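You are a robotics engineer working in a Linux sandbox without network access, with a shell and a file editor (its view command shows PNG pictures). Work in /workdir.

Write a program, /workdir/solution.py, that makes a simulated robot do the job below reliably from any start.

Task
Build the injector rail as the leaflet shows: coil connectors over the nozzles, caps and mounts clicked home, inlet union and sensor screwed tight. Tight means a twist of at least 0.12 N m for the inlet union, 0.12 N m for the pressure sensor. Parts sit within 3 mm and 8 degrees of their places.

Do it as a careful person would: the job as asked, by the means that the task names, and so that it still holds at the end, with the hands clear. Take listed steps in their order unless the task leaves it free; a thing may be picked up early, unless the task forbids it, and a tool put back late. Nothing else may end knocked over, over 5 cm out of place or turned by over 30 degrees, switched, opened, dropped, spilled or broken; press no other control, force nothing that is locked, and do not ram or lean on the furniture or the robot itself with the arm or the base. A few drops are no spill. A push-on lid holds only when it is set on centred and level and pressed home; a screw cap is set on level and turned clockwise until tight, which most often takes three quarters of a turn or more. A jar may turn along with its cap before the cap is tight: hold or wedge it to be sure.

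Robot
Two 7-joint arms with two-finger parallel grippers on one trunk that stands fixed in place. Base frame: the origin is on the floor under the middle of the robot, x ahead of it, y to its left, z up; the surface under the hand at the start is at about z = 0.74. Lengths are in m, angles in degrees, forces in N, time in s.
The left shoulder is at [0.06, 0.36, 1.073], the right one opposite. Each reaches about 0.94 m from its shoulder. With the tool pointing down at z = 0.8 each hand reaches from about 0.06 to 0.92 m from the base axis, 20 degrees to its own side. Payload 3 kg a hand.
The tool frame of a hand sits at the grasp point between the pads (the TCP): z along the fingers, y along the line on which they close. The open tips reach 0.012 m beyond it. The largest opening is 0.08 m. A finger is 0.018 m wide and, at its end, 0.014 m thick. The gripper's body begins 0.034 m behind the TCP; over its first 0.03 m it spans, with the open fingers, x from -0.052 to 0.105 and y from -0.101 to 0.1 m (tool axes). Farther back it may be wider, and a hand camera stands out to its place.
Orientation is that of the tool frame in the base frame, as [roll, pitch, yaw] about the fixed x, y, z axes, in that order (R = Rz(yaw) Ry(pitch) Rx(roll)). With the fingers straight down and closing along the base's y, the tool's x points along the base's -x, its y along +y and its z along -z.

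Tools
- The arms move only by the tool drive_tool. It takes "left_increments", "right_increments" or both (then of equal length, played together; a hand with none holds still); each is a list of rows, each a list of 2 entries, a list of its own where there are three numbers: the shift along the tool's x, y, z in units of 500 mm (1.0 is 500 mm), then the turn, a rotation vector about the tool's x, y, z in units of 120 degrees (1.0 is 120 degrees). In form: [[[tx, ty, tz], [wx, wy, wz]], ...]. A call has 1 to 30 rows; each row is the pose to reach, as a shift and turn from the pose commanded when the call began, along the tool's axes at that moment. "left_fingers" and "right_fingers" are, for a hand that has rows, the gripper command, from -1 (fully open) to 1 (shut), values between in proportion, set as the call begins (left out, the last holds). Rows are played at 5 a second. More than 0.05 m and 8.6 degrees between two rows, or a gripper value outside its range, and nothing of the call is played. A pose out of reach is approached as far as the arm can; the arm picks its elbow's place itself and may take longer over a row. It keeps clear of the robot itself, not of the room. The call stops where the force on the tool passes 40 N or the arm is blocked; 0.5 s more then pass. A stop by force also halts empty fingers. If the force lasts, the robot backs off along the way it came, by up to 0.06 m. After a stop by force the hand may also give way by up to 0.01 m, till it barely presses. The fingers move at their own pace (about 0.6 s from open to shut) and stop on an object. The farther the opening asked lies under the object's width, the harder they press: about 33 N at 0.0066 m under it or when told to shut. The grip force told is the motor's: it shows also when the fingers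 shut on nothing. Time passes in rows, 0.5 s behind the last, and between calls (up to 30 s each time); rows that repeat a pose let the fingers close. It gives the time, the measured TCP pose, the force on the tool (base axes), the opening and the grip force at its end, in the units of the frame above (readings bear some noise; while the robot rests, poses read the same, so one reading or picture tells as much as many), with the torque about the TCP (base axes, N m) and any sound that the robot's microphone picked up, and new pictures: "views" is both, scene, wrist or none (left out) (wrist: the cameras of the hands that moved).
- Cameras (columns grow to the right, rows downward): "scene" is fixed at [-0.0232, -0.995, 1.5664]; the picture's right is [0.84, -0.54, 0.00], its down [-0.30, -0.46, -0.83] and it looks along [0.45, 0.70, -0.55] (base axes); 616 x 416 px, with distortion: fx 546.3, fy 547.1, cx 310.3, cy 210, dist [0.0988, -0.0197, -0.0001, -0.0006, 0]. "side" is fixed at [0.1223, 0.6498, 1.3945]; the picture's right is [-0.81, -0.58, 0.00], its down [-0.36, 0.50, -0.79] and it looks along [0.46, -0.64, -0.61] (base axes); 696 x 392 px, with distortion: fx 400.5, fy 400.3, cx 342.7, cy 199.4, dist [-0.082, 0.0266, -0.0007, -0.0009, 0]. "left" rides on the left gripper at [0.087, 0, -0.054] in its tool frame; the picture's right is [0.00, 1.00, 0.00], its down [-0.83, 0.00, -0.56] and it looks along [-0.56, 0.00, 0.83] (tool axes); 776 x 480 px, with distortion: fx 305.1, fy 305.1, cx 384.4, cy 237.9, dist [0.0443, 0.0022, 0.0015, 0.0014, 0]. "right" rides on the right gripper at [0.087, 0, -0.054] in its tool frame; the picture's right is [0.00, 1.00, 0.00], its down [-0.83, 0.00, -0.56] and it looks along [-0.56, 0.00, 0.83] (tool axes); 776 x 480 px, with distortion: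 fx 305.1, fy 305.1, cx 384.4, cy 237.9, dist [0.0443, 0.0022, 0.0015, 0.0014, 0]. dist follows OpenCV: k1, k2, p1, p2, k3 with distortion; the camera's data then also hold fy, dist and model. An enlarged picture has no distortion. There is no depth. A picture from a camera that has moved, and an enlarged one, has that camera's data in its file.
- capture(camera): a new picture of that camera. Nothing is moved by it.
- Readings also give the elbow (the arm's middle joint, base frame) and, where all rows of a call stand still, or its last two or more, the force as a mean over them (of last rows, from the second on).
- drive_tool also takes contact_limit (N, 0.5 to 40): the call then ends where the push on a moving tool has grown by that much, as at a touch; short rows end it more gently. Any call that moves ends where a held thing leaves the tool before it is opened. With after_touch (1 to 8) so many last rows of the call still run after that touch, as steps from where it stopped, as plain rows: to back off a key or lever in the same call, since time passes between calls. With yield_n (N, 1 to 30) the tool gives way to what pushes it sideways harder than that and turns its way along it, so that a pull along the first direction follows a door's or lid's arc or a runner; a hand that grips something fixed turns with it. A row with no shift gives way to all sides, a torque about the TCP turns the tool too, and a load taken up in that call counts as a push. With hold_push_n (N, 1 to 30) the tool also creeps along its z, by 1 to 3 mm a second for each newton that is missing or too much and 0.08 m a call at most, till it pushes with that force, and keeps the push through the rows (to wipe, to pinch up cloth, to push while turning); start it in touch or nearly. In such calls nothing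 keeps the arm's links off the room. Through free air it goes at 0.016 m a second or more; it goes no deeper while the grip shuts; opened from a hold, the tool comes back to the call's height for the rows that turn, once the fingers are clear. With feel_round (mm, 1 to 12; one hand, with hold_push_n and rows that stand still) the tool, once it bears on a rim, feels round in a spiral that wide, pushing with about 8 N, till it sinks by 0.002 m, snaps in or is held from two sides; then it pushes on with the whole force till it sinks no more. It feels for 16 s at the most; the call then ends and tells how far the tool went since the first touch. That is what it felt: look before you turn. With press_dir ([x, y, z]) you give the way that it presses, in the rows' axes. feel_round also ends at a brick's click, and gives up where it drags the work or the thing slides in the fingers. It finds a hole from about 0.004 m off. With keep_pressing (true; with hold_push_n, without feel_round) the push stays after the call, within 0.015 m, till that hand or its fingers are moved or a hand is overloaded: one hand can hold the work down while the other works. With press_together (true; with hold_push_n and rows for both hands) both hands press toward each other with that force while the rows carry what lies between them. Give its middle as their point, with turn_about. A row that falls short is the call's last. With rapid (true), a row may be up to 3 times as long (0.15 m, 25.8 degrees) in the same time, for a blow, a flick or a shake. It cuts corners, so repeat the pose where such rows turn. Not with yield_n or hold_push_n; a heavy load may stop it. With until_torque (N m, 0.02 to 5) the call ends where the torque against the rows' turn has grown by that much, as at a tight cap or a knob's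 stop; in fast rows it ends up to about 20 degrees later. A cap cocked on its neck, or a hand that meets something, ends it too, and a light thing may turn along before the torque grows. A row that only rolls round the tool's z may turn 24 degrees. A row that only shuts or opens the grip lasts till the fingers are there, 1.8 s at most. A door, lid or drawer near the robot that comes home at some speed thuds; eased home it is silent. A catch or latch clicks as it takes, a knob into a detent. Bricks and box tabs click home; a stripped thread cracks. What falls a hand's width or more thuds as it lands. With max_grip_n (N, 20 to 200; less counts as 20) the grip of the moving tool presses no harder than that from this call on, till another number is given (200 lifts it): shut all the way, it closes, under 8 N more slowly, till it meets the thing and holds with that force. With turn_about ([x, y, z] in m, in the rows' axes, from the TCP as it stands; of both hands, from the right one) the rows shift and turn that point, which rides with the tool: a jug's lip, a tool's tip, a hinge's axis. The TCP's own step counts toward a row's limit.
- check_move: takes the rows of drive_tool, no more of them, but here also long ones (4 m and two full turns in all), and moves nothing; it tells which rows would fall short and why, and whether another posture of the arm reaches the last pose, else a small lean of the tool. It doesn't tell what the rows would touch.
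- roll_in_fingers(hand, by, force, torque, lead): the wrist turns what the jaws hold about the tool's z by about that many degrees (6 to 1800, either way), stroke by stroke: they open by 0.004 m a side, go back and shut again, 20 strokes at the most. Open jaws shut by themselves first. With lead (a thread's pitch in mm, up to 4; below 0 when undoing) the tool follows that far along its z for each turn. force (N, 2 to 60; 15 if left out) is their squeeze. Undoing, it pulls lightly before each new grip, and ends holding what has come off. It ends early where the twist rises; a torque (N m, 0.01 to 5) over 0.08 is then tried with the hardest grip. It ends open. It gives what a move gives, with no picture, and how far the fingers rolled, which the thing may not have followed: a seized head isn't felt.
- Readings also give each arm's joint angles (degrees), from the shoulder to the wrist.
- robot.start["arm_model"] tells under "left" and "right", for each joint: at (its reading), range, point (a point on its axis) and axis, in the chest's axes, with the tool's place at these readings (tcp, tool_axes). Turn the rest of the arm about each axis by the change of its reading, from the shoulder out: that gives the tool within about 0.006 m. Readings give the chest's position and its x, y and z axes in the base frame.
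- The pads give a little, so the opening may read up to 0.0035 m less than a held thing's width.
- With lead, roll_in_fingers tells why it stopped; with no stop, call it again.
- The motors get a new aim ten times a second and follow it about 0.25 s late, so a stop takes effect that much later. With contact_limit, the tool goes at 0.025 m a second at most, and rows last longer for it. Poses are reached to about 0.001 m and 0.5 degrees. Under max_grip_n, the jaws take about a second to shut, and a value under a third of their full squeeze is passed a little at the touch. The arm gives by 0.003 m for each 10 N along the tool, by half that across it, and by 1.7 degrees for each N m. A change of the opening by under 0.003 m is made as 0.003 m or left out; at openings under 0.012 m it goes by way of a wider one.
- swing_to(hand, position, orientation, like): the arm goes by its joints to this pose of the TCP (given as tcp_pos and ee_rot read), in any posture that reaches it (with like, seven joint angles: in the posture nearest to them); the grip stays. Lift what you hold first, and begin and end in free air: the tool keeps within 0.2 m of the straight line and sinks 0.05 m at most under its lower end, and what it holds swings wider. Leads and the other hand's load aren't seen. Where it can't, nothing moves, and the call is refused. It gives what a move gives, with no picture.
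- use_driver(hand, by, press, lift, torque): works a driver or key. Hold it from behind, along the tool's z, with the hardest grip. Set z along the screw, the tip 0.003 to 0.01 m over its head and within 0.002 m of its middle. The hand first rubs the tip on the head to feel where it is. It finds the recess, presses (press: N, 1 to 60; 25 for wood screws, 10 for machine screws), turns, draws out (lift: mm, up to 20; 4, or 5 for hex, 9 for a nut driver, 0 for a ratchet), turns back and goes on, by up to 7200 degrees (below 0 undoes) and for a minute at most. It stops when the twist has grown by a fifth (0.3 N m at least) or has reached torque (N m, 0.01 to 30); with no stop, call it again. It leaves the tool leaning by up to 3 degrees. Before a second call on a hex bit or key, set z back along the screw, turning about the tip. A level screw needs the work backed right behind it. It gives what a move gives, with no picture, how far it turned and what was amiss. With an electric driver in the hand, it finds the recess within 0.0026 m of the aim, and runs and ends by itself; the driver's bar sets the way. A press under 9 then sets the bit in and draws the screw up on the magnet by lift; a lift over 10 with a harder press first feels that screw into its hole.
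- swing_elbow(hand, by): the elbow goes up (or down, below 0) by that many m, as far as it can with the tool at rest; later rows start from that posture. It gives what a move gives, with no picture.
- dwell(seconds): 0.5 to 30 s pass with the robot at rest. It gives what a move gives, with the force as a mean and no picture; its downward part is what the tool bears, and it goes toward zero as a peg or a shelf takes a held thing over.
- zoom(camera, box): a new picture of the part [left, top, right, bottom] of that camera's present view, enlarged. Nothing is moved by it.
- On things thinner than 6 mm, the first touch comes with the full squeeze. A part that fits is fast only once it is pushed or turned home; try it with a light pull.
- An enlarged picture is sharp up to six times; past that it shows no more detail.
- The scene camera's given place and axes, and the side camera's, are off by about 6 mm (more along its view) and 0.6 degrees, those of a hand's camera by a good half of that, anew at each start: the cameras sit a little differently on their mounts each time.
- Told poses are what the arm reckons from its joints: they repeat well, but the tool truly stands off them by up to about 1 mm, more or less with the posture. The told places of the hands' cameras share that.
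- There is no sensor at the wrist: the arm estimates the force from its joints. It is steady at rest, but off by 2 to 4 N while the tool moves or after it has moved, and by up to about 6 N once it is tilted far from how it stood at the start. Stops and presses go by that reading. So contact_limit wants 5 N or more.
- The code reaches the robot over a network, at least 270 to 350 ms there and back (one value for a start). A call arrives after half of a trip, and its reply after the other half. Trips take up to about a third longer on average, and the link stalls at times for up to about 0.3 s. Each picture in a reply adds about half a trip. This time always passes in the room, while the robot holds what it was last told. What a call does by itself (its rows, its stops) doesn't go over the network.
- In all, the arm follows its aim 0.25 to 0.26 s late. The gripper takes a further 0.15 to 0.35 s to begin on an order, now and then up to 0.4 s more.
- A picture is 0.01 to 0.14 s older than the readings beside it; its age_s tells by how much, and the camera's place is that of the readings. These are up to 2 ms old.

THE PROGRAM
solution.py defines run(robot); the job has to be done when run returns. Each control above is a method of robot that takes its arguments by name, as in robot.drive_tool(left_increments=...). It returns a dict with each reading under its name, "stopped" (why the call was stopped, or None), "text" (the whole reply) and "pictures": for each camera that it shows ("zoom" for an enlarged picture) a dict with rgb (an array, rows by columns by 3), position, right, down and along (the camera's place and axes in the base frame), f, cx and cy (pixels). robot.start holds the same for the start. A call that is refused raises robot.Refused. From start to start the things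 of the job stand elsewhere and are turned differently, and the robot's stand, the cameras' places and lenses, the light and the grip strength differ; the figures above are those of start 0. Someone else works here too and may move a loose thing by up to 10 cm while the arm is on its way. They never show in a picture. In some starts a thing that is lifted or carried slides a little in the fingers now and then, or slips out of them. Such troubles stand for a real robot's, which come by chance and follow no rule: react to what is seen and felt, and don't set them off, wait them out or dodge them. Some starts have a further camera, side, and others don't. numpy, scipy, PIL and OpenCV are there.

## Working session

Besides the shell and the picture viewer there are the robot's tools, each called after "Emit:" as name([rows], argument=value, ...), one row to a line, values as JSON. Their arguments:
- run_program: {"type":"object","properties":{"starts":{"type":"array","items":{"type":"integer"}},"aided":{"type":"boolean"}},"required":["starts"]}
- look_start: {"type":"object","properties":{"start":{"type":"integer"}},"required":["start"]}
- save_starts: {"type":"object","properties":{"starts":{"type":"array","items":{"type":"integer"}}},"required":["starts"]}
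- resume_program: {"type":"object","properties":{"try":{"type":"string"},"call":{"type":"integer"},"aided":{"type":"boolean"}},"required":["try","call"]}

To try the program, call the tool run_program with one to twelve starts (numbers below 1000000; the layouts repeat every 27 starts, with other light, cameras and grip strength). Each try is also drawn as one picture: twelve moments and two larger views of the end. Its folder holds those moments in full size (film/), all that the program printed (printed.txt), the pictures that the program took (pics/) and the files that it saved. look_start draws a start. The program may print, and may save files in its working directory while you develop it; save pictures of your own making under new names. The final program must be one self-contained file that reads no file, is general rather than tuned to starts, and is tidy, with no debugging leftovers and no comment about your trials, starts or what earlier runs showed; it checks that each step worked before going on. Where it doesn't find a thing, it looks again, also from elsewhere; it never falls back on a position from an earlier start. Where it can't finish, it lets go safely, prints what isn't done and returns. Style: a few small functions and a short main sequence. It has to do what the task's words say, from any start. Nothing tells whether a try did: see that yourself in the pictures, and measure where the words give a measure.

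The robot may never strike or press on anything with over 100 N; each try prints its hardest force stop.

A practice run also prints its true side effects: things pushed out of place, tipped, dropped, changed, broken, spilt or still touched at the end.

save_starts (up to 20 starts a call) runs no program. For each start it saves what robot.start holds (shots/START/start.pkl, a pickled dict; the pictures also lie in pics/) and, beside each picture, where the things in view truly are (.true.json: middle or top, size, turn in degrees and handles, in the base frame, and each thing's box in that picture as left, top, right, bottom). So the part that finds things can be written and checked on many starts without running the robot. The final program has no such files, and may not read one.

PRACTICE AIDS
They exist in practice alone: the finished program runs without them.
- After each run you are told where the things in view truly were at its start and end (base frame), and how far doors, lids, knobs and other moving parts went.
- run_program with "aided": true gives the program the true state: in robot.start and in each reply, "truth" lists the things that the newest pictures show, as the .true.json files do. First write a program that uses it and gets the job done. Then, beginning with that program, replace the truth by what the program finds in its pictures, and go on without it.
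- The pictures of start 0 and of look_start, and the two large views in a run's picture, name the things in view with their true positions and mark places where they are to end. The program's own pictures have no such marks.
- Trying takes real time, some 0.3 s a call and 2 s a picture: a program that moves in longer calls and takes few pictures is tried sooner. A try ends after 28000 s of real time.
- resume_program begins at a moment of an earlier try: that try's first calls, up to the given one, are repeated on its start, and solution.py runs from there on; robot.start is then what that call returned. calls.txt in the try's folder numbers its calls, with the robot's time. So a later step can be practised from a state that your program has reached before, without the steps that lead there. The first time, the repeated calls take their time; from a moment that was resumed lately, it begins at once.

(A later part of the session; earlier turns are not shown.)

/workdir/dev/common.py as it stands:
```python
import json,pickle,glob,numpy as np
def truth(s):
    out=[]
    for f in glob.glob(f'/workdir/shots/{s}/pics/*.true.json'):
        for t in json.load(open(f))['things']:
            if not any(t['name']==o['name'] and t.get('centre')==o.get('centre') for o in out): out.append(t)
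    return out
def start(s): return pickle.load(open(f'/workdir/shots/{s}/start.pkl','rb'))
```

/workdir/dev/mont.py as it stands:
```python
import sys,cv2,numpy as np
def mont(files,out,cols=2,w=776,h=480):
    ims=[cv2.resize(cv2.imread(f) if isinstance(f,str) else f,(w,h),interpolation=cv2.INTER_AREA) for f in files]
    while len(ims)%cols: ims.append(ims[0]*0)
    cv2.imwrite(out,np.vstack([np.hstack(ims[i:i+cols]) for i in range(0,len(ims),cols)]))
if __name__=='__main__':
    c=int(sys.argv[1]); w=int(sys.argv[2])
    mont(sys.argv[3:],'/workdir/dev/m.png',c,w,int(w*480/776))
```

Emit:
run_program(starts=[25,52,2,48], aided=true)

```text
start 25: the program ran to its end; ended at 281 s after 176 calls; force stops 0; side effects: none; picture: runs/006_start25/film.png
truly, at the start (base frame, m): rail body middle [0.571, 0.053, 0.771], turned 14.0 degrees; plunger middle [0.448, -0.163, 0.757], turned 54.0 degrees; injector coil middle [0.427, 0.175, 0.754], turned 113.0 degrees; plunger middle [0.495, -0.268, 0.757], turned 138.0 degrees; injector coil middle [0.554, 0.376, 0.754], turned -176.0 degrees; plunger middle [0.518, -0.055, 0.757], turned 143.0 degrees; injector coil middle [0.446, 0.335, 0.754], turned -149.0 degrees; plunger middle [0.419, -0.06, 0.757], turned -69.0 degrees; injector coil middle [0.507, 0.49, 0.754], turned -145.0 degrees; rubber mount middle [0.428, -0.334, 0.75], turned 36.0 degrees; rubber mount middle [0.754, -0.193, 0.75], turned -51.0 degrees; inlet union middle [0.643, -0.249, 0.749], turned 1.0 degrees; pressure sensor middle [0.367, -0.138, 0.751], turned -22.0 degrees; coil cap middle [0.616, 0.404, 0.748], turned 6.0 degrees; coil cap middle [0.549, 0.314, 0.748], turned 33.0 degrees; coil cap middle [0.498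, 0.185, 0.748], turned 160.0 degrees
truly, at the end (base frame, m): rail body middle [0.571, 0.053, 0.771], turned 14.0 degrees; plunger middle [0.448, -0.163, 0.757], turned 54.0 degrees; injector coil middle [0.427, 0.175, 0.754], turned 113.0 degrees; plunger middle [0.495, -0.268, 0.757], turned 138.0 degrees; injector coil middle [0.554, 0.376, 0.754], turned -176.0 degrees; plunger middle [0.518, -0.055, 0.757], turned 143.0 degrees; injector coil middle [0.446, 0.335, 0.754], turned -149.0 degrees; plunger middle [0.419, -0.06, 0.757], turned -69.0 degrees; injector coil middle [0.507, 0.49, 0.754], turned -145.0 degrees; rubber mount middle [0.428, -0.334, 0.75], turned 36.0 degrees; rubber mount middle [0.754, -0.193, 0.75], turned -51.0 degrees; inlet union middle [0.643, -0.249, 0.749], turned 1.0 degrees; pressure sensor middle [0.367, -0.138, 0.751], turned -22.0 degrees; coil cap middle [0.616, 0.404, 0.748], turned 6.0 degrees; coil cap middle [0.549, 0.314, 0.748], turned 33.0 degrees; coil cap middle [0.498, 0.185, 0.748], turned 160.0 degrees

start 52: the program ran to its end; ended at 284 s after 176 calls; force stops 0; side effects: none; picture: runs/006_start52/film.png
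truly, at the start (base frame, m): rail body middle [0.571, 0.053, 0.771], turned 14.0 degrees; plunger middle [0.448, -0.163, 0.757], turned 54.0 degrees; injector coil middle [0.427, 0.175, 0.754], turned 113.0 degrees; plunger middle [0.495, -0.268, 0.757], turned 138.0 degrees; injector coil middle [0.554, 0.376, 0.754], turned -176.0 degrees; plunger middle [0.518, -0.055, 0.757], turned 143.0 degrees; injector coil middle [0.446, 0.335, 0.754], turned -149.0 degrees; plunger middle [0.419, -0.06, 0.757], turned -69.0 degrees; injector coil middle [0.507, 0.49, 0.754], turned -145.0 degrees; rubber mount middle [0.428, -0.334, 0.75], turned 36.0 degrees; rubber mount middle [0.754, -0.193, 0.75], turned -51.0 degrees; inlet union middle [0.643, -0.249, 0.749], turned 1.0 degrees; pressure sensor middle [0.367, -0.138, 0.751], turned -22.0 degrees; coil cap middle [0.616, 0.404, 0.748], turned 6.0 degrees; coil cap middle [0.549, 0.314, 0.748], turned 33.0 degrees; coil cap middle [0.498, 0.185, 0.748], turned 160.0 degrees
truly, at the end (base frame, m): rail body middle [0.571, 0.053, 0.771], turned 14.0 degrees; plunger middle [0.448, -0.163, 0.757], turned 54.0 degrees; injector coil middle [0.427, 0.175, 0.754], turned 113.0 degrees; plunger middle [0.495, -0.268, 0.757], turned 138.0 degrees; injector coil middle [0.554, 0.376, 0.754], turned -176.0 degrees; plunger middle [0.518, -0.055, 0.757], turned 143.0 degrees; injector coil middle [0.446, 0.335, 0.754], turned -149.0 degrees; plunger middle [0.419, -0.06, 0.757], turned -69.0 degrees; injector coil middle [0.507, 0.49, 0.754], turned -145.0 degrees; rubber mount middle [0.428, -0.334, 0.75], turned 36.0 degrees; rubber mount middle [0.754, -0.193, 0.75], turned -51.0 degrees; inlet union middle [0.643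, -0.249, 0.749], turned 1.0 degrees; pressure sensor middle [0.367, -0.138, 0.751], turned -22.0 degrees; coil cap middle [0.616, 0.404, 0.748], turned 6.0 degrees; coil cap middle [0.549, 0.314, 0.748], turned 33.0 degrees; coil cap middle [0.498, 0.185, 0.748], turned 160.0 degrees

start 2: the program ran to its end; ended at 272 s after 176 calls; force stops 0; side effects: none; picture: runs/006_start2/film.png
truly, at the start (base frame, m): rail body middle [0.47, 0.002, 0.771], turned -133.0 degrees; plunger middle [0.608, 0.009, 0.757], turned 163.0 degrees; injector coil middle [0.674, 0.109, 0.754], turned -47.0 degrees; plunger middle [0.481, -0.453, 0.757], turned -72.0 degrees; injector coil middle [0.688, 0.012, 0.754], turned -116.0 degrees; plunger middle [0.703, -0.051, 0.757], turned 160.0 degrees; injector coil middle [0.558, 0.235, 0.754], turned 51.0 degrees; plunger middle [0.508, -0.199, 0.757], turned 40.0 degrees; injector coil middle [0.553, 0.458, 0.754], turned 141.0 degrees; rubber mount middle [0.461, -0.4, 0.75], turned 15.0 degrees; rubber mount middle [0.712, -0.322, 0.75], turned 40.0 degrees; inlet union middle [0.401, -0.338, 0.749], turned 156.0 degrees; pressure sensor middle [0.442, -0.19, 0.751], turned 167.0 degrees; coil cap middle [0.557, 0.15, 0.748], turned -66.0 degrees; coil cap middle [0.529, 0.35, 0.748], turned 10.0 degrees; coil cap middle [0.69, 0.348, 0.748], turned 56.0 degrees
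truly, at the end (base frame, m): rail body middle [0.47, 0.002, 0.771], turned -133.0 degrees; plunger middle [0.608, 0.009, 0.757], turned 163.0 degrees; injector coil middle [0.674, 0.109, 0.754], turned -47.0 degrees; plunger middle [0.481, -0.453, 0.757], turned -72.0 degrees; injector coil middle [0.688, 0.012, 0.754], turned -116.0 degrees; plunger middle [0.703, -0.051, 0.757], turned 160.0 degrees; injector coil middle [0.558, 0.235, 0.754], turned 51.0 degrees; plunger middle [0.508, -0.199, 0.757], turned 40.0 degrees; rubber mount middle [0.461, -0.4, 0.75], turned 15.0 degrees; rubber mount middle [0.712, -0.322, 0.75], turned 40.0 degrees; inlet union middle [0.401, -0.338, 0.749], turned 156.0 degrees; pressure sensor middle [0.442, -0.19, 0.751], turned 167.0 degrees; coil cap middle [0.557, 0.15, 0.748], turned -66.0 degrees; coil cap middle [0.529, 0.35, 0.748], turned 10.0 degrees; coil cap middle [0.62, 0.196, 0.748], turned -22.0 degrees; parts plate middle [0.575, -0.285, 0.747], turned -90.0 degrees

start 48: the program ran to its end; ended at 278 s after 176 calls; force stops 0; side effects: none; picture: runs/006_start48/film.png
truly, at the start (base frame, m): rail body middle [0.459, 0.021, 0.771], turned -175.0 degrees; plunger middle [0.681, 0.169, 0.757], turned 31.0 degrees; injector coil middle [0.612, 0.355, 0.754], turned -109.0 degrees; plunger middle [0.725, 0.024, 0.757], turned 63.0 degrees; injector coil middle [0.643, 0.067, 0.754], turned 63.0 degrees; plunger middle [0.364, -0.181, 0.757], turned 149.0 degrees; injector coil middle [0.435, 0.284, 0.754], turned -58.0 degrees; plunger middle [0.385, -0.126, 0.757], turned 141.0 degrees; injector coil middle [0.589, 0.18, 0.754], turned 87.0 degrees; rubber mount middle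 [0.477, -0.093, 0.75], turned -151.0 degrees; rubber mount middle [0.616, -0.333, 0.75], turned 22.0 degrees; inlet union middle [0.646, -0.008, 0.749], turned -129.0 degrees; pressure sensor middle [0.539, -0.352, 0.751], turned -93.0 degrees; coil cap middle [0.495, 0.372, 0.748], turned -12.0 degrees; coil cap middle [0.608, 0.258, 0.748], turned -115.0 degrees; coil cap middle [0.708, 0.307, 0.748], turned 164.0 degrees
truly, at the end (base frame, m): rail body middle [0.459, 0.021, 0.771], turned -175.0 degrees; plunger middle [0.681, 0.169, 0.757], turned 31.0 degrees; injector coil middle [0.612, 0.355, 0.754], turned -109.0 degrees; plunger middle [0.725, 0.024, 0.757], turned 63.0 degrees; injector coil middle [0.643, 0.067, 0.754], turned 63.0 degrees; plunger middle [0.364, -0.181, 0.757], turned 149.0 degrees; injector coil middle [0.435, 0.284, 0.754], turned -58.0 degrees; plunger middle [0.385, -0.126, 0.757], turned 141.0 degrees; injector coil middle [0.589, 0.18, 0.754], turned 87.0 degrees; rubber mount middle [0.477, -0.093, 0.75], turned -151.0 degrees; rubber mount middle [0.616, -0.333, 0.75], turned 22.0 degrees; inlet union middle [0.646, -0.008, 0.749], turned -129.0 degrees; pressure sensor middle [0.539, -0.352, 0.751], turned -93.0 degrees; coil cap middle [0.495, 0.372, 0.748], turned -12.0 degrees; coil cap middle [0.608, 0.258, 0.748], turned -115.0 degrees; coil cap middle [0.708, 0.307, 0.748], turned 164.0 degrees
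```

```bash
cd /workdir; ls runs
```

```text
003_start0
004_start0
005_start4
006_start2
006_start25
006_start48
006_start52
```

```bash
cd /workdir; grep -h -o '{"name": "parts plate[^}]*}' -r runs/006_start2/pics | head -1; cat >> dev/common.py <<'E'
import cv2
def load(run,f='data.pkl'):
    T,D=pickle.load(open(f'/workdir/runs/{run}/{f}','rb'))
    for d in D:
        if 'pic' in d: d['pic']['rgb']=cv2.imdecode(d['pic']['rgb'],1)
    return T,D
from mont import mont
def show(ims,cols=2,w=776,out='m'): mont([np.ascontiguousarray(i[...,::-1]) for i in ims],f'/workdir/dev/{out}.png',cols,w,int(w*ims[0].shape[0]/ims[0].shape[1]))
E
cd dev; python3 - <<'E'
from common import *
T,D=load('006_start25')
f=[d['pic']['rgb'] for d in D if d['tag']=='finger']
r=[d['pic']['rgb'] for d in D if d['tag']=='rail']
show([f[4],f[5],r[1],r[2]])
for run in ['006_start25','006_start52','006_start2','006_start48']:
  T,D=load(run); print([(d['hand'],d['opening'],d['pic']['f'],d['pic']['rgb'].shape) for d in D if d['tag']=='fingers'])
E
```

```text
[('right', 0.0101, 305.1, (480, 776, 3)), ('right', 0.0401, 305.1, (480, 776, 3)), ('right', 0.08, 305.1, (480, 776, 3)), ('left', 0.0101, 305.1, (480, 776, 3)), ('left', 0.0401, 305.1, (480, 776, 3)), ('left', 0.08, 305.1, (480, 776, 3))]
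[('right', 0.0096, 305.1, (480, 776, 3)), ('right', 0.0395, 305.1, (480, 776, 3)), ('right', 0.0796, 305.1, (480, 776, 3)), ('left', 0.0099, 305.1, (480, 776, 3)), ('left', 0.04, 305.1, (480, 776, 3)), ('left', 0.0801, 305.1, (480, 776, 3))]
[('right', 0.0101, 305.1, (480, 776, 3)), ('right', 0.0402, 305.1, (480, 776, 3)), ('right', 0.08, 305.1, (480, 776, 3)), ('left', 0.0094, 305.1, (480, 776, 3)), ('left', 0.0406, 305.1, (480, 776, 3)), ('left', 0.08, 305.1, (480, 776, 3))]
[('right', 0.01, 305.1, (480, 776, 3)), ('right', 0.04, 305.1, (480, 776, 3)), ('right', 0.08, 305.1, (480, 776, 3)), ('left', 0.0104, 305.1, (480, 776, 3)), ('left', 0.0396, 305.1, (480, 776, 3)), ('left', 0.0796, 305.1, (480, 776, 3))]
```

View /workdir/dev/m.png

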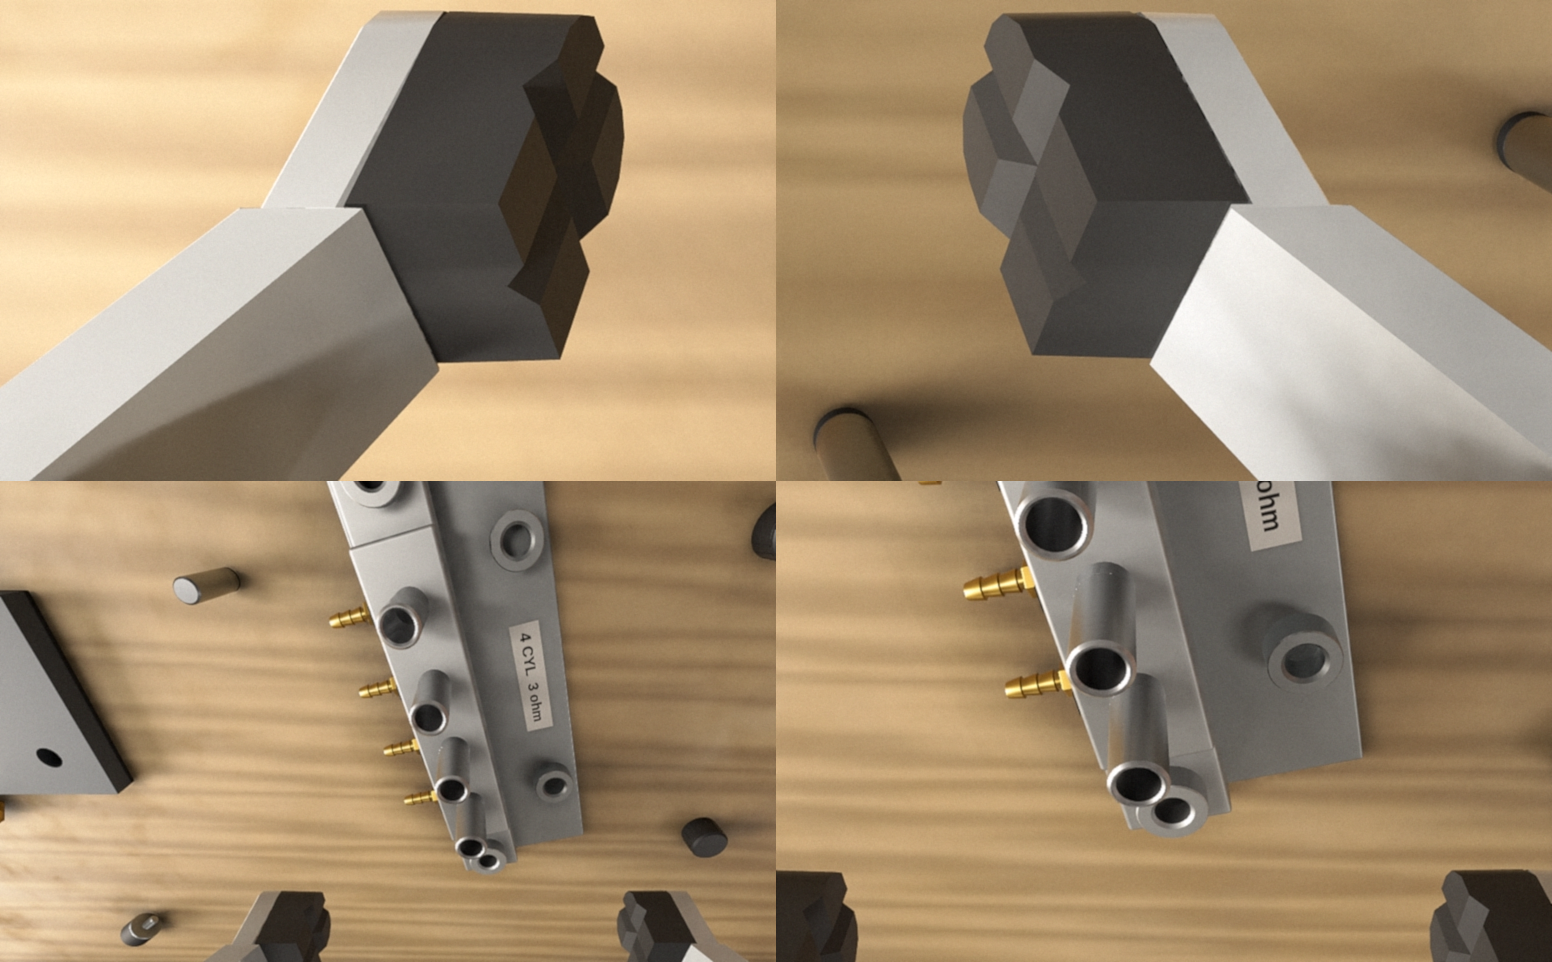

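```bash
cd /workdir/dev; cat > ba.py <<'E'
from common import *
from scipy.spatial.transform import Rotation as Rot
from scipy.optimize import least_squares
from scipy import ndimage
np.set_printoptions(precision=2,suppress=True,linewidth=150)
def frame(p=(0,0,0),w=(0,0,0)):
    T=np.eye(4); T[:3,:3]=Rot.from_rotvec(w,degrees=True).as_matrix(); T[:3,3]=p; return T
def ap(T,P): return np.asarray(P)@T[:3,:3].T+T[:3,3]
inv=np.linalg.inv
def camT(pic):
    T=np.eye(4); T[:3,:3]=Rot.from_matrix(np.column_stack([pic['right'],pic['down'],pic['along']])).as_matrix(); T[:3,3]=np.array(pic['position'])*1000; return T
class V:
    def __init__(s,pic):
        s.T=camT(pic); s.f=pic['f']; s.c=np.array([pic['cx'],pic['cy']]); s.rgb=pic['rgb']
        if 'dist' in pic:
            K=np.array([[s.f,0,s.c[0]],[0,s.f,s.c[1]],[0,0,1]]); s.rgb=cv2.undistort(s.rgb,K,np.array(pic['dist']))
    def proj(s,Q): return Q[...,:2]/Q[...,2:]*s.f+s.c
    def peaks(s,u,n,L,sig=1.0):
        I=cv2.GaussianBlur(s.rgb.astype(np.float32),(0,0),sig)
        t=np.arange(-L-1,L+1.01,.5); X=(u[:,None]+n[:,None]*t[None,:,None]).astype(np.float32)
        P=cv2.remap(I,X[...,0],X[...,1],cv2.INTER_CUBIC,borderMode=cv2.BORDER_REPLICATE)
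        g=np.linalg.norm(P[:,2:]-P[:,:-2],axis=-1); t=t[1:-1]
        pk=(g[:,1:-1]>=g[:,2:])&(g[:,1:-1]>g[:,:-2])
        sc=pk*g[:,1:-1]*np.exp(-.5*(t[1:-1]/(.6*L))**2); k=sc.argmax(1)+1; i=np.arange(len(u))
        a,b,c=g[i,k-1],g[i,k],g[i,k+1]
        ok=(sc.max(1)>0)&(b>3)&(u>3).all(1)&(u<[772,476]).all(1)
        return t[k]+.25*np.clip((a-c)/(a-2*b+c-1e-9),-1,1),ok*np.minimum(b/12,1)
RUNS=['006_start25','006_start52','006_start2','006_start48']
E
python3 - <<'E'
from ba import *
M=[]
for s in range(27):
    st=start(s)
    for h in('left','right'):
        T=np.eye(4);T[:3,:3]=Rot.from_euler('xyz',st[h+'_ee_rot'],degrees=True).as_matrix();T[:3,3]=np.array(st[h+'_tcp_pos'])*1000
        p=st['pictures'][h]; m=inv(T)@camT(p); M.append([*m[:3,3],np.degrees(np.arctan2(-m[0,2],m[2,2])),p['f'],p['cx'],p['cy'],*p['rgb'].shape[:2]])
print(np.mean(M,0),np.std(M,0))
T,D=load('006_start25')
f=[V(d['pic']) for d in D if d['tag']=='finger']; w=[V(d['pic']) for d in D if d['tag']=='fingers'][2]
N=frame(np.mean(M,0)[:3],(0,-np.mean(M,0)[3],0))@frame(w=(0,0,90))
for a,b in [((594,16),(993,14)),((604,45),(984,45)),((382,11),(1214,15)),((262,206),(1328,204)),((240,208),(1352,206)),((360,208),(1231,207)),((440,370),(1150,364)),((560,358),(1032,354)),((589,271),(1000,268)),((498,203),(1098,201)),((345,203),(1251,202)),((445,13),(1142,13))]:
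    ra=np.append((np.array(a)-f[4].c)/f[4].f,1); rb=np.append((np.array(b)-[776,0]-f[5].c)/f[5].f,1)
    print(a,'at 80:',ap(N,(ra+rb)/2*80/(rb[0]-ra[0])),'at 110',ap(N,(ra+rb)/2*110/(rb[0]-ra[0])))
show([cv2.resize(w.rgb[320:480,20:278],None,fx=4,fy=4,interpolation=cv2.INTER_CUBIC)],1,1032)
E
```

```text
[ 86.66   0.41 -53.47  34.22 305.1  384.4  237.9  480.   776.  ] [0.18 0.72 0.63 0.07 0.   0.   0.   0.   0.  ]
(594, 16) at 80: [ 3.96  1.57 17.97] at 110 [-27.05   2.01  44.76]
(604, 45) at 80: [ 0.66  1.62 17.98] at 110 [-31.59   2.08  44.77]
(382, 11) at 80: [27.46  1.55 -2.2 ] at 110 [ 5.27  1.97 17.03]
(262, 206) at 80: [ 28.12   1.29 -13.9 ] at 110 [6.16 1.62 0.94]
(240, 208) at 80: [ 29.53   1.32 -14.96] at 110 [ 8.11  1.66 -0.51]
(360, 208) at 80: [20.73  1.4  -9.05] at 110 [-3.99  1.76  7.61]
(440, 370) at 80: [ 5.69  1.45 -9.07] at 110 [-24.67   1.84   7.58]
(560, 358) at 80: [-10.16   1.68   0.39] at 110 [-46.47   2.16  20.59]
(589, 271) at 80: [-10.33   1.63   6.87] at 110 [-46.7    2.09  29.49]
(498, 203) at 80: [7.24 1.71 0.42] at 110 [-22.54   2.19  20.62]
(345, 203) at 80: [22.38  1.5  -9.88] at 110 [-1.73  1.91  6.46]
(445, 13) at 80: [21.73  1.37  2.77] at 110 [-2.62  1.73 23.86]
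```

View /workdir/dev/m.png

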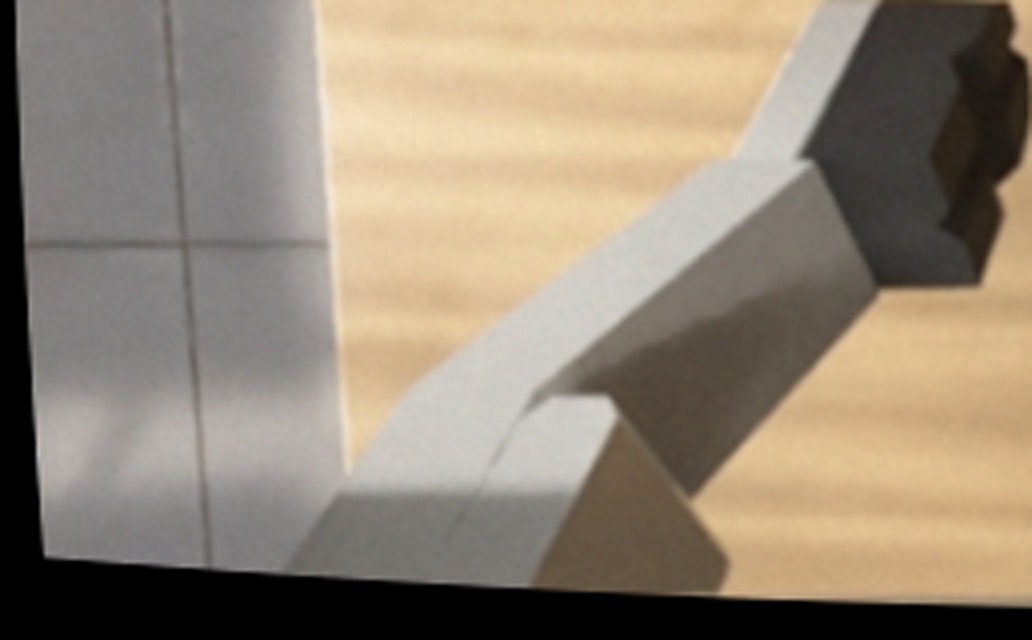

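```bash
cd /workdir/dev; python3 - <<'E'
from ba import *
for run in RUNS[:2]:
  T,D=load(run); last=None
  for d in D:
    if d['tag']=='finger' or (d['tag'] not in('fingers','rail','plunger','coil cap')): continue
    if last is not None and np.allclose(last,d['pose'][0]): continue
    last=d['pose'][0]
    if d['hand']=='left' and run!=RUNS[0]: continue
    H=np.eye(4); H[:3,:3]=d['pose'][1]; H[:3,3]=d['pose'][0]*1000
    m=inv(H)@camT(d['pic']); print(d['hand'],d['tag'],H[:3,3],m[:3,3],'world diff',H[:3,:3]@(m[:3,3]-[86.8,0,-54]),Rot.from_matrix(m[:3,:3]).as_euler('zyx',degrees=True))
for h in('left','right'):
  M=[]
  for s in range(27):
        st=start(s)
        T=np.eye(4);T[:3,:3]=Rot.from_euler('xyz',st[h+'_ee_rot'],degrees=True).as_matrix();T[:3,3]=np.array(st[h+'_tcp_pos'])*1000
        p=st['pictures'][h]; m=inv(T)@camT(p); M.append([*m[:3,3],*Rot.from_matrix(m[:3,:3]).as_euler('zyx',degrees=True)])
  print(h,np.mean(M,0),np.std(M,0))
E
```

```text
right fingers [ 400.9 -330.   860.2] [ 86.84  -0.4  -54.17] world diff [ 0.05 -0.4   0.17] [ 90.   -34.31   0.04]
right fingers [ 399.8 -330.3  860.3] [ 86.61  -0.27 -54.08] world diff [ 0.2  -0.27 -0.03] [ 89.98 -34.33   0.09]
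right fingers [ 399.9 -330.3  859.8] [ 86.53  -0.14 -54.08] world diff [ 0.27 -0.14 -0.07] [ 89.99 -34.26   0.08]
right rail [581.1  54.  881.3] [ 86.5   -0.41 -54.2 ] world diff [ 0.3  -0.41  0.2 ] [ 89.86 -34.29  -0.04]
right rail [636.4  53.1 859.7] [ 86.59  -0.22 -54.06] world diff [ 0.21 -0.22 -0.05] [ 89.99 -34.29   0.09]
right rail [572.   55.5 882.3] [ 86.74  -0.56 -54.01] world diff [ 0.54 -0.13  0.01] [ 89.86 -34.19   0.04]
right rail [581.9  23.5 877. ] [ 86.72  -0.65 -53.86] world diff [-0.6  -0.27 -0.15] [ 89.9  -34.3   -0.11]
right rail [568.9  54.1 882.2] [ 86.74  -0.24 -54.01] world diff [0.07 0.24 0.01] [ 89.96 -34.16  -0.08]
right plunger [ 509.9 -276.2  850.1] [ 86.48  -0.4  -54.24] world diff [-0.03  0.49  0.29] [ 89.88 -34.1   -0.07]
right plunger [ 495.1 -243.3  848.8] [ 86.57  -0.26 -54.27] world diff [0.26 0.3  0.2 ] [ 89.96 -34.16   0.09]
right plunger [ 482.8 -278.6  850.9] [ 86.52   0.02 -54.02] world diff [0.2  0.19 0.06] [ 89.93 -34.24   0.  ]
right plunger [ 510.9 -268.   850. ] [ 86.73  -0.41 -54.3 ] world diff [ 0.12 -0.41  0.28] [ 89.87 -34.33   0.05]
right plunger [ 489.6 -252.9  851. ] [ 86.65  -0.46 -54.17] world diff [-0.39 -0.27  0.19] [ 89.92 -34.31  -0.11]
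left fingers [400.5 330.4 859.9] [ 86.54   1.25 -53.01] world diff [-0.27  1.25 -0.98] [ 90.01 -34.28   0.08]
left fingers [399.6 330.  860.1] [ 86.74   1.05 -52.61] world diff [-0.64  1.05 -1.23] [ 89.99 -34.3    0.09]
left fingers [400.1 330.  860.2] [ 86.65   1.07 -52.66] world diff [-0.54  1.07 -1.23] [ 89.98 -34.32   0.07]
left rail [582.8  52.6 882.5] [ 86.61   0.9  -52.8 ] world diff [ 0.19  0.9  -1.2 ] [ 89.87 -34.29  -0.06]
left rail [636.5  52.9 860.3] [ 86.6    1.08 -52.77] world diff [-0.43  1.09 -1.17] [ 89.98 -34.29   0.09]
left rail [571.9  50.5 882. ] [ 86.55   0.81 -53.14] world diff [ 0.87 -0.02 -0.83] [ 89.91 -34.28  -0.06]
left rail [581.3  82.  877.4] [ 86.65   0.88 -52.62] world diff [-0.86  0.21 -1.39] [ 89.95 -34.18   0.05]
left rail [568.8  51.3 881.5] [ 86.62   1.29 -53.03] world diff [ 0.42 -1.25 -0.95] [ 89.93 -34.14  -0.18]
left coil cap [562.9 322.  841.5] [ 86.77   1.25 -52.98] world diff [ 0.45 -1.18 -1.01] [ 89.96 -34.13  -0.18]
left coil cap [549.3 289.4 839.9] [ 86.86   0.96 -52.76] world diff [ 0.97  0.37 -1.18] [ 89.87 -34.28  -0.12]
left coil cap [536.2 324.7 841.3] [ 86.71   1.05 -52.75] world diff [ 0.91  0.62 -1.21] [ 89.93 -34.3   -0.02]
left coil cap [565.4 313.9 842.1] [ 86.66   1.3  -52.65] world diff [-0.1   1.3  -1.35] [ 89.98 -34.27   0.02]
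left coil cap [543.6 298.6 841.2] [ 86.86   1.08 -52.89] world diff [-0.97  0.49 -1.1 ] [ 89.86 -34.22   0.04]
right fingers [ 400.  -329.8  860.5] [ 86.79  -0.25 -54.09] world diff [ 0.06 -0.25  0.07] [ 89.98 -34.18   0.03]
right fingers [ 400.5 -330.3  860. ] [ 86.47  -0.39 -54.09] world diff [ 0.33 -0.39 -0.08] [ 89.99 -34.18  -0.  ]
right fingers [ 399.9 -329.5  860. ] [ 86.61  -0.39 -54.13] world diff [ 0.23 -0.39  0.02] [ 90.01 -34.18  -0.  ]
right rail [584.1  51.7 881.6] [ 86.79  -0.11 -54.05] world diff [ 0.01 -0.11  0.05] [ 90.06 -34.15   0.06]
right rail [636.2  53.  859.9] [ 86.38  -0.22 -53.98] world diff [ 0.36 -0.22 -0.23] [ 90.04 -34.16   0.06]
right rail [572.1  55.1 882.1] [ 86.78  -0.34 -54.09] world diff [ 0.33 -0.1   0.09] [ 90.02 -34.17  -0.01]
right rail [581.9  24.3 877.2] [ 86.42  -0.52 -54.11] world diff [-0.35 -0.55  0.05] [ 90.02 -34.2    0.05]
right rail [568.5  54.6 882. ] [ 86.73  -0.51 -54.27] world diff [0.21 0.47 0.27] [ 89.97 -34.27  -0.02]
right plunger [ 508.8 -276.1  849.5] [ 86.62  -0.54 -54.03] world diff [0.12 0.55 0.06] [ 89.96 -34.21  -0.1 ]
right plunger [ 495.3 -243.4  848.6] [ 86.54  -0.26 -54.33] world diff [0.26 0.34 0.25] [ 90.   -34.17  -0.01]
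right plunger [ 482.3 -278.6  850.9] [ 86.82  -0.15 -53.93] world diff [ 0.09 -0.12 -0.07] [ 90.01 -34.2    0.03]
right plunger [ 510.9 -267.9  850.6] [ 86.51  -0.07 -54.23] world diff [ 0.32 -0.07  0.18] [ 90.06 -34.22   0.09]
right plunger [ 490.1 -252.   850.8] [ 86.56  -0.43 -54.22] world diff [-0.33 -0.33  0.26] [ 89.99 -34.17   0.  ]
left [ 86.7    1.12 -52.88  90.02 -34.22   0.02] [0.18 0.13 0.19 0.08 0.07 0.06]
right [ 86.62  -0.29 -54.06  90.   -34.21   0.01] [0.16 0.15 0.21 0.08 0.07 0.06]
```

```bash
cd /workdir/dev; cat > ba_f.py <<'E'
from ba import *
N=frame([86.7,0,-53.5],(0,-34.21,0))@frame(w=(0,0,90))
cams=[]
for run in RUNS:
    T,D=load(run)
    for h in('right','left'):
        vs=[(V(d['pic']),{1:0,4:1,8:2}[round(d['opening']*100)],d['opening']*500) for d in D if d['hand']==h and d['tag'].startswith('finger')]
        cams.append(vs)
M0=frame([1.46,-1.6,-5.7])@N
w=cams[0][-1][0]
def onx(u,x):
    r=M0[:3,:3]@np.append((np.array(u)/4+[20,320]-.4-w.c)/w.f,1); P=M0[:3,3]+r*(x-M0[0,3])/r[0]; return (P[0],-P[1]-40,P[2])
S0=np.array([[(5.4,0.5,12.3),(5.6,10.3,12.3)],[(8.7,14.4,9),(8.7,14.3,-5)],[(9.5,15,-6.2),onx((410,388),10.5)],[(-8.4,7.7,-6.2),onx((690,497),-10)],
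 [(-8.7,0,-5.3),(-8.7,7.6,-5.3)],[(-8.7,0,-5.3),(-8.8,0,1.2)],[(9.5,7.7,-6.2),(-8.4,7.7,-6.2)],[onx((692,502),-3),onx((728,562),-10.5)],[(8.7,9.4,-5.3),(8.7,10.6,9)],[(5.4,0,12.3),(2.1,0,12.3)]])
t=np.linspace(.08,.92,12)[None,:,None]
def pts(S,g):
    P=S[:,:1]*(1-t)+S[:,1:]*t; Dd=np.broadcast_to(S[:,1:]-S[:,:1],P.shape)
    P=P.reshape(-1,3)+[0,g,0]; Dd=Dd.reshape(-1,3)
    return np.vstack([P,P*[1,-1,1]]),np.vstack([Dd,Dd*[1,-1,1]])
def mount(x): return frame(x[:3],x[3:6])@N
def uv(v,M,S,g):
    P,Dd=pts(S,g); u=v.proj(ap(inv(M),P)); d=v.proj(ap(inv(M),P+.01*Dd))-u
    return u,d[:,::-1]*[1,-1]/np.linalg.norm(d,axis=1)[:,None]
def init():
  X=[]
  for vs in cams:
    v=vs[-1][0]; I=cv2.GaussianBlur(v.rgb.astype(np.float32),(0,0),1.2); gy,gx=np.gradient(I,axis=(0,1))
    u,n=uv(v,N,S0,40); P,_=pts(S0,40); G=np.mgrid[-11:11:.8,-9:9:.6,-11:11:.8].reshape(3,-1).T
    U=np.rint(v.proj(ap(inv(N),P[None,::2]-G[:,None]))).astype(int).clip(0,[775,479]); n=n[::2]
    sc=np.minimum(np.linalg.norm(gx[U[...,1],U[...,0]]*n[:,:1]+gy[U[...,1],U[...,0]]*n[:,1:],axis=-1),25).mean(1)
    X.append([*G[sc.argmax()],0,0,0,0,0])
  return np.array(X)
def gg(x,k,g): return 40 if k==2 else g+x[6+k]
def assoc(X,S,L):
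    O=[]
    for c,vs in enumerate(cams):
        for v,k,g in vs:
            u,n=uv(v,mount(X[c]),S,gg(X[c],k,g)); d,wt=v.peaks(u,n,max(2,L*v.f/100)); O.append((c,v,k,g,u+n*d[:,None],n,wt))
    return O
def fres(X,S,O):
    return np.concatenate([(((uv(v,mount(X[c]),S,gg(X[c],k,g))[0]-m)*n).sum(1)*wt)[wt>0] for c,v,k,g,m,n,wt in O]+[(S-S0).ravel()*.5])
if __name__=='__main__':
  X=init(); S=S0.copy(); print(X[:,:3])
  for L in(1,.6,.3,.2):
    O=assoc(X,S,L)
    f=lambda p:np.concatenate([fres(p[:X.size].reshape(X.shape),p[X.size:].reshape(S.shape),O),p[:X.size].reshape(X.shape)[:,4]*2])
    r=least_squares(f,np.r_[X.ravel(),S.ravel()],loss='soft_l1',max_nfev=8)
    X,S=r.x[:X.size].reshape(X.shape),r.x[X.size:].reshape(S.shape); print(L,np.median(abs(r.fun)),r.fun.std())
  print(X);print(S.reshape(-1,6)); pickle.dump((X,S),open('f.pkl','wb'))
E
time python3 ba_f.py
```

```text
[[ 1.8 -1.2 -6.2]
 [ 1.   3.  -3.8]
 [ 5.8  1.2 -4.6]
 [ 5.8 -2.4 -1.4]
 [ 0.2 -2.4 -0.6]
 [-0.6  1.8  2.6]
 [ 2.6 -1.2 -7.8]
 [ 0.2  3.6  5.8]]
1 0.40306442015303945 0.9802132368834496
0.6 0.33944411642212047 0.6639845668690094
0.3 0.3419619615392355 0.5682437450867744
0.2 0.339855054627628 0.5494751308720683
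[[ 1.61 -1.29 -5.71 -0.17  0.09 -0.11 -0.02  0.  ]
 [ 1.32  2.7  -3.82  0.31  0.39 -0.38 -0.01 -0.01]
 [ 5.05  1.4  -4.06  0.2  -0.12  0.05  0.01  0.13]
 [ 6.2  -2.43 -1.39 -0.06 -0.13  0.31  0.01 -0.03]
 [-0.03 -2.4  -0.04 -0.31 -0.18  0.16 -0.01 -0.04]
 [-0.45  1.54  2.4  -0.33  0.17  0.14 -0.02 -0.11]
 [ 2.14 -1.28 -7.15  0.07 -0.48  0.2   0.06  0.08]
 [ 0.22  3.24  5.72  0.17  0.15 -0.04  0.07  0.05]]
[[  6.52   1.51  11.59   6.97  11.04  11.5 ]
 [  8.66  14.39   9.23   8.99  14.29  -4.94]
 [  8.9   15.44  -5.32  10.48  25.17 -22.14]
 [ -9.03   8.19  -6.04 -10.14  16.4  -20.23]
 [ -9.07  -0.21  -5.07  -9.29   7.36  -5.16]
 [ -8.8    0.1   -5.42  -8.83  -0.     1.52]
 [  8.89   8.09  -5.7   -8.55   8.07  -5.76]
 [ -2.99  12.01 -23.23 -10.51  11.66 -23.72]
 [  8.87   9.46  -5.97   8.76   9.51   8.57]
 [  5.56   0.08  12.22   2.49   0.    12.26]]
real	0m33.364s
user	0m38.246s
sys	0m1.000s
```

```bash
cd /workdir/dev; cat >> ba.py <<'E'
N=frame([86.7,0,-53.5],(0,-34.21,0))@frame(w=(0,0,90))
TOLD={'left':frame([0,1.12,.62])@N,'right':frame([-.08,-.29,-.56])@N}
def truepose(t): return frame([t['centre'][0]*1000,t['centre'][1]*1000,740],(0,0,t['yaw']))
def ortho(v,C,P0,ex,ey,xr,yr,k):
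    xs,ys=np.meshgrid(np.arange(*xr,1/k),np.arange(yr[1],yr[0],-1/k))
    U=v.proj(ap(inv(C),np.array(P0)+xs[...,None]*ex+ys[...,None]*ey)).astype(np.float32)
    im=cv2.remap(v.rgb,U[...,0],U[...,1],cv2.INTER_CUBIC)
    for x in range(xr[0]//5*5,xr[1],5):
        for y in range(yr[0]//5*5,yr[1],5):
            cv2.circle(im,(int((x-xr[0])*k),int((yr[1]-y)*k)),1+(x%10==0 and y%10==0),(0,255,0) if x*y==0 else (255,0,0) if x%50 else (0,0,255),-1)
    return im
E
python3 - <<'E'
from ba import *
X,S=pickle.load(open('f.pkl','rb'))
T,D=load(RUNS[2]); R=[d for d in D if d['tag']=='rail' and d['hand']=='right']
def cam(d): v=V(d['pic']); return v,inv(truepose(d['thing']))@v.T@inv(TOLD[d['hand']])@frame(X[4,:3],X[4,3:6])@N
v,C=cam(R[3]); print(C[:3,3]); a=ortho(v,C,(0,0,4),np.eye(3)[0],np.eye(3)[1],(-125,125),(-60,60),6)
v,C=cam(R[6]); print(C[:3,3]); b=ortho(v,C,(0,-12,0),np.eye(3)[0],np.eye(3)[2],(-125,125),(-50,85),6)
cv2.imwrite('m.png',np.vstack([a,b])[...,::-1])
E
```

```text
[ -9.74  14.17 209.52]
[ 81.04  37.1  187.48]
```

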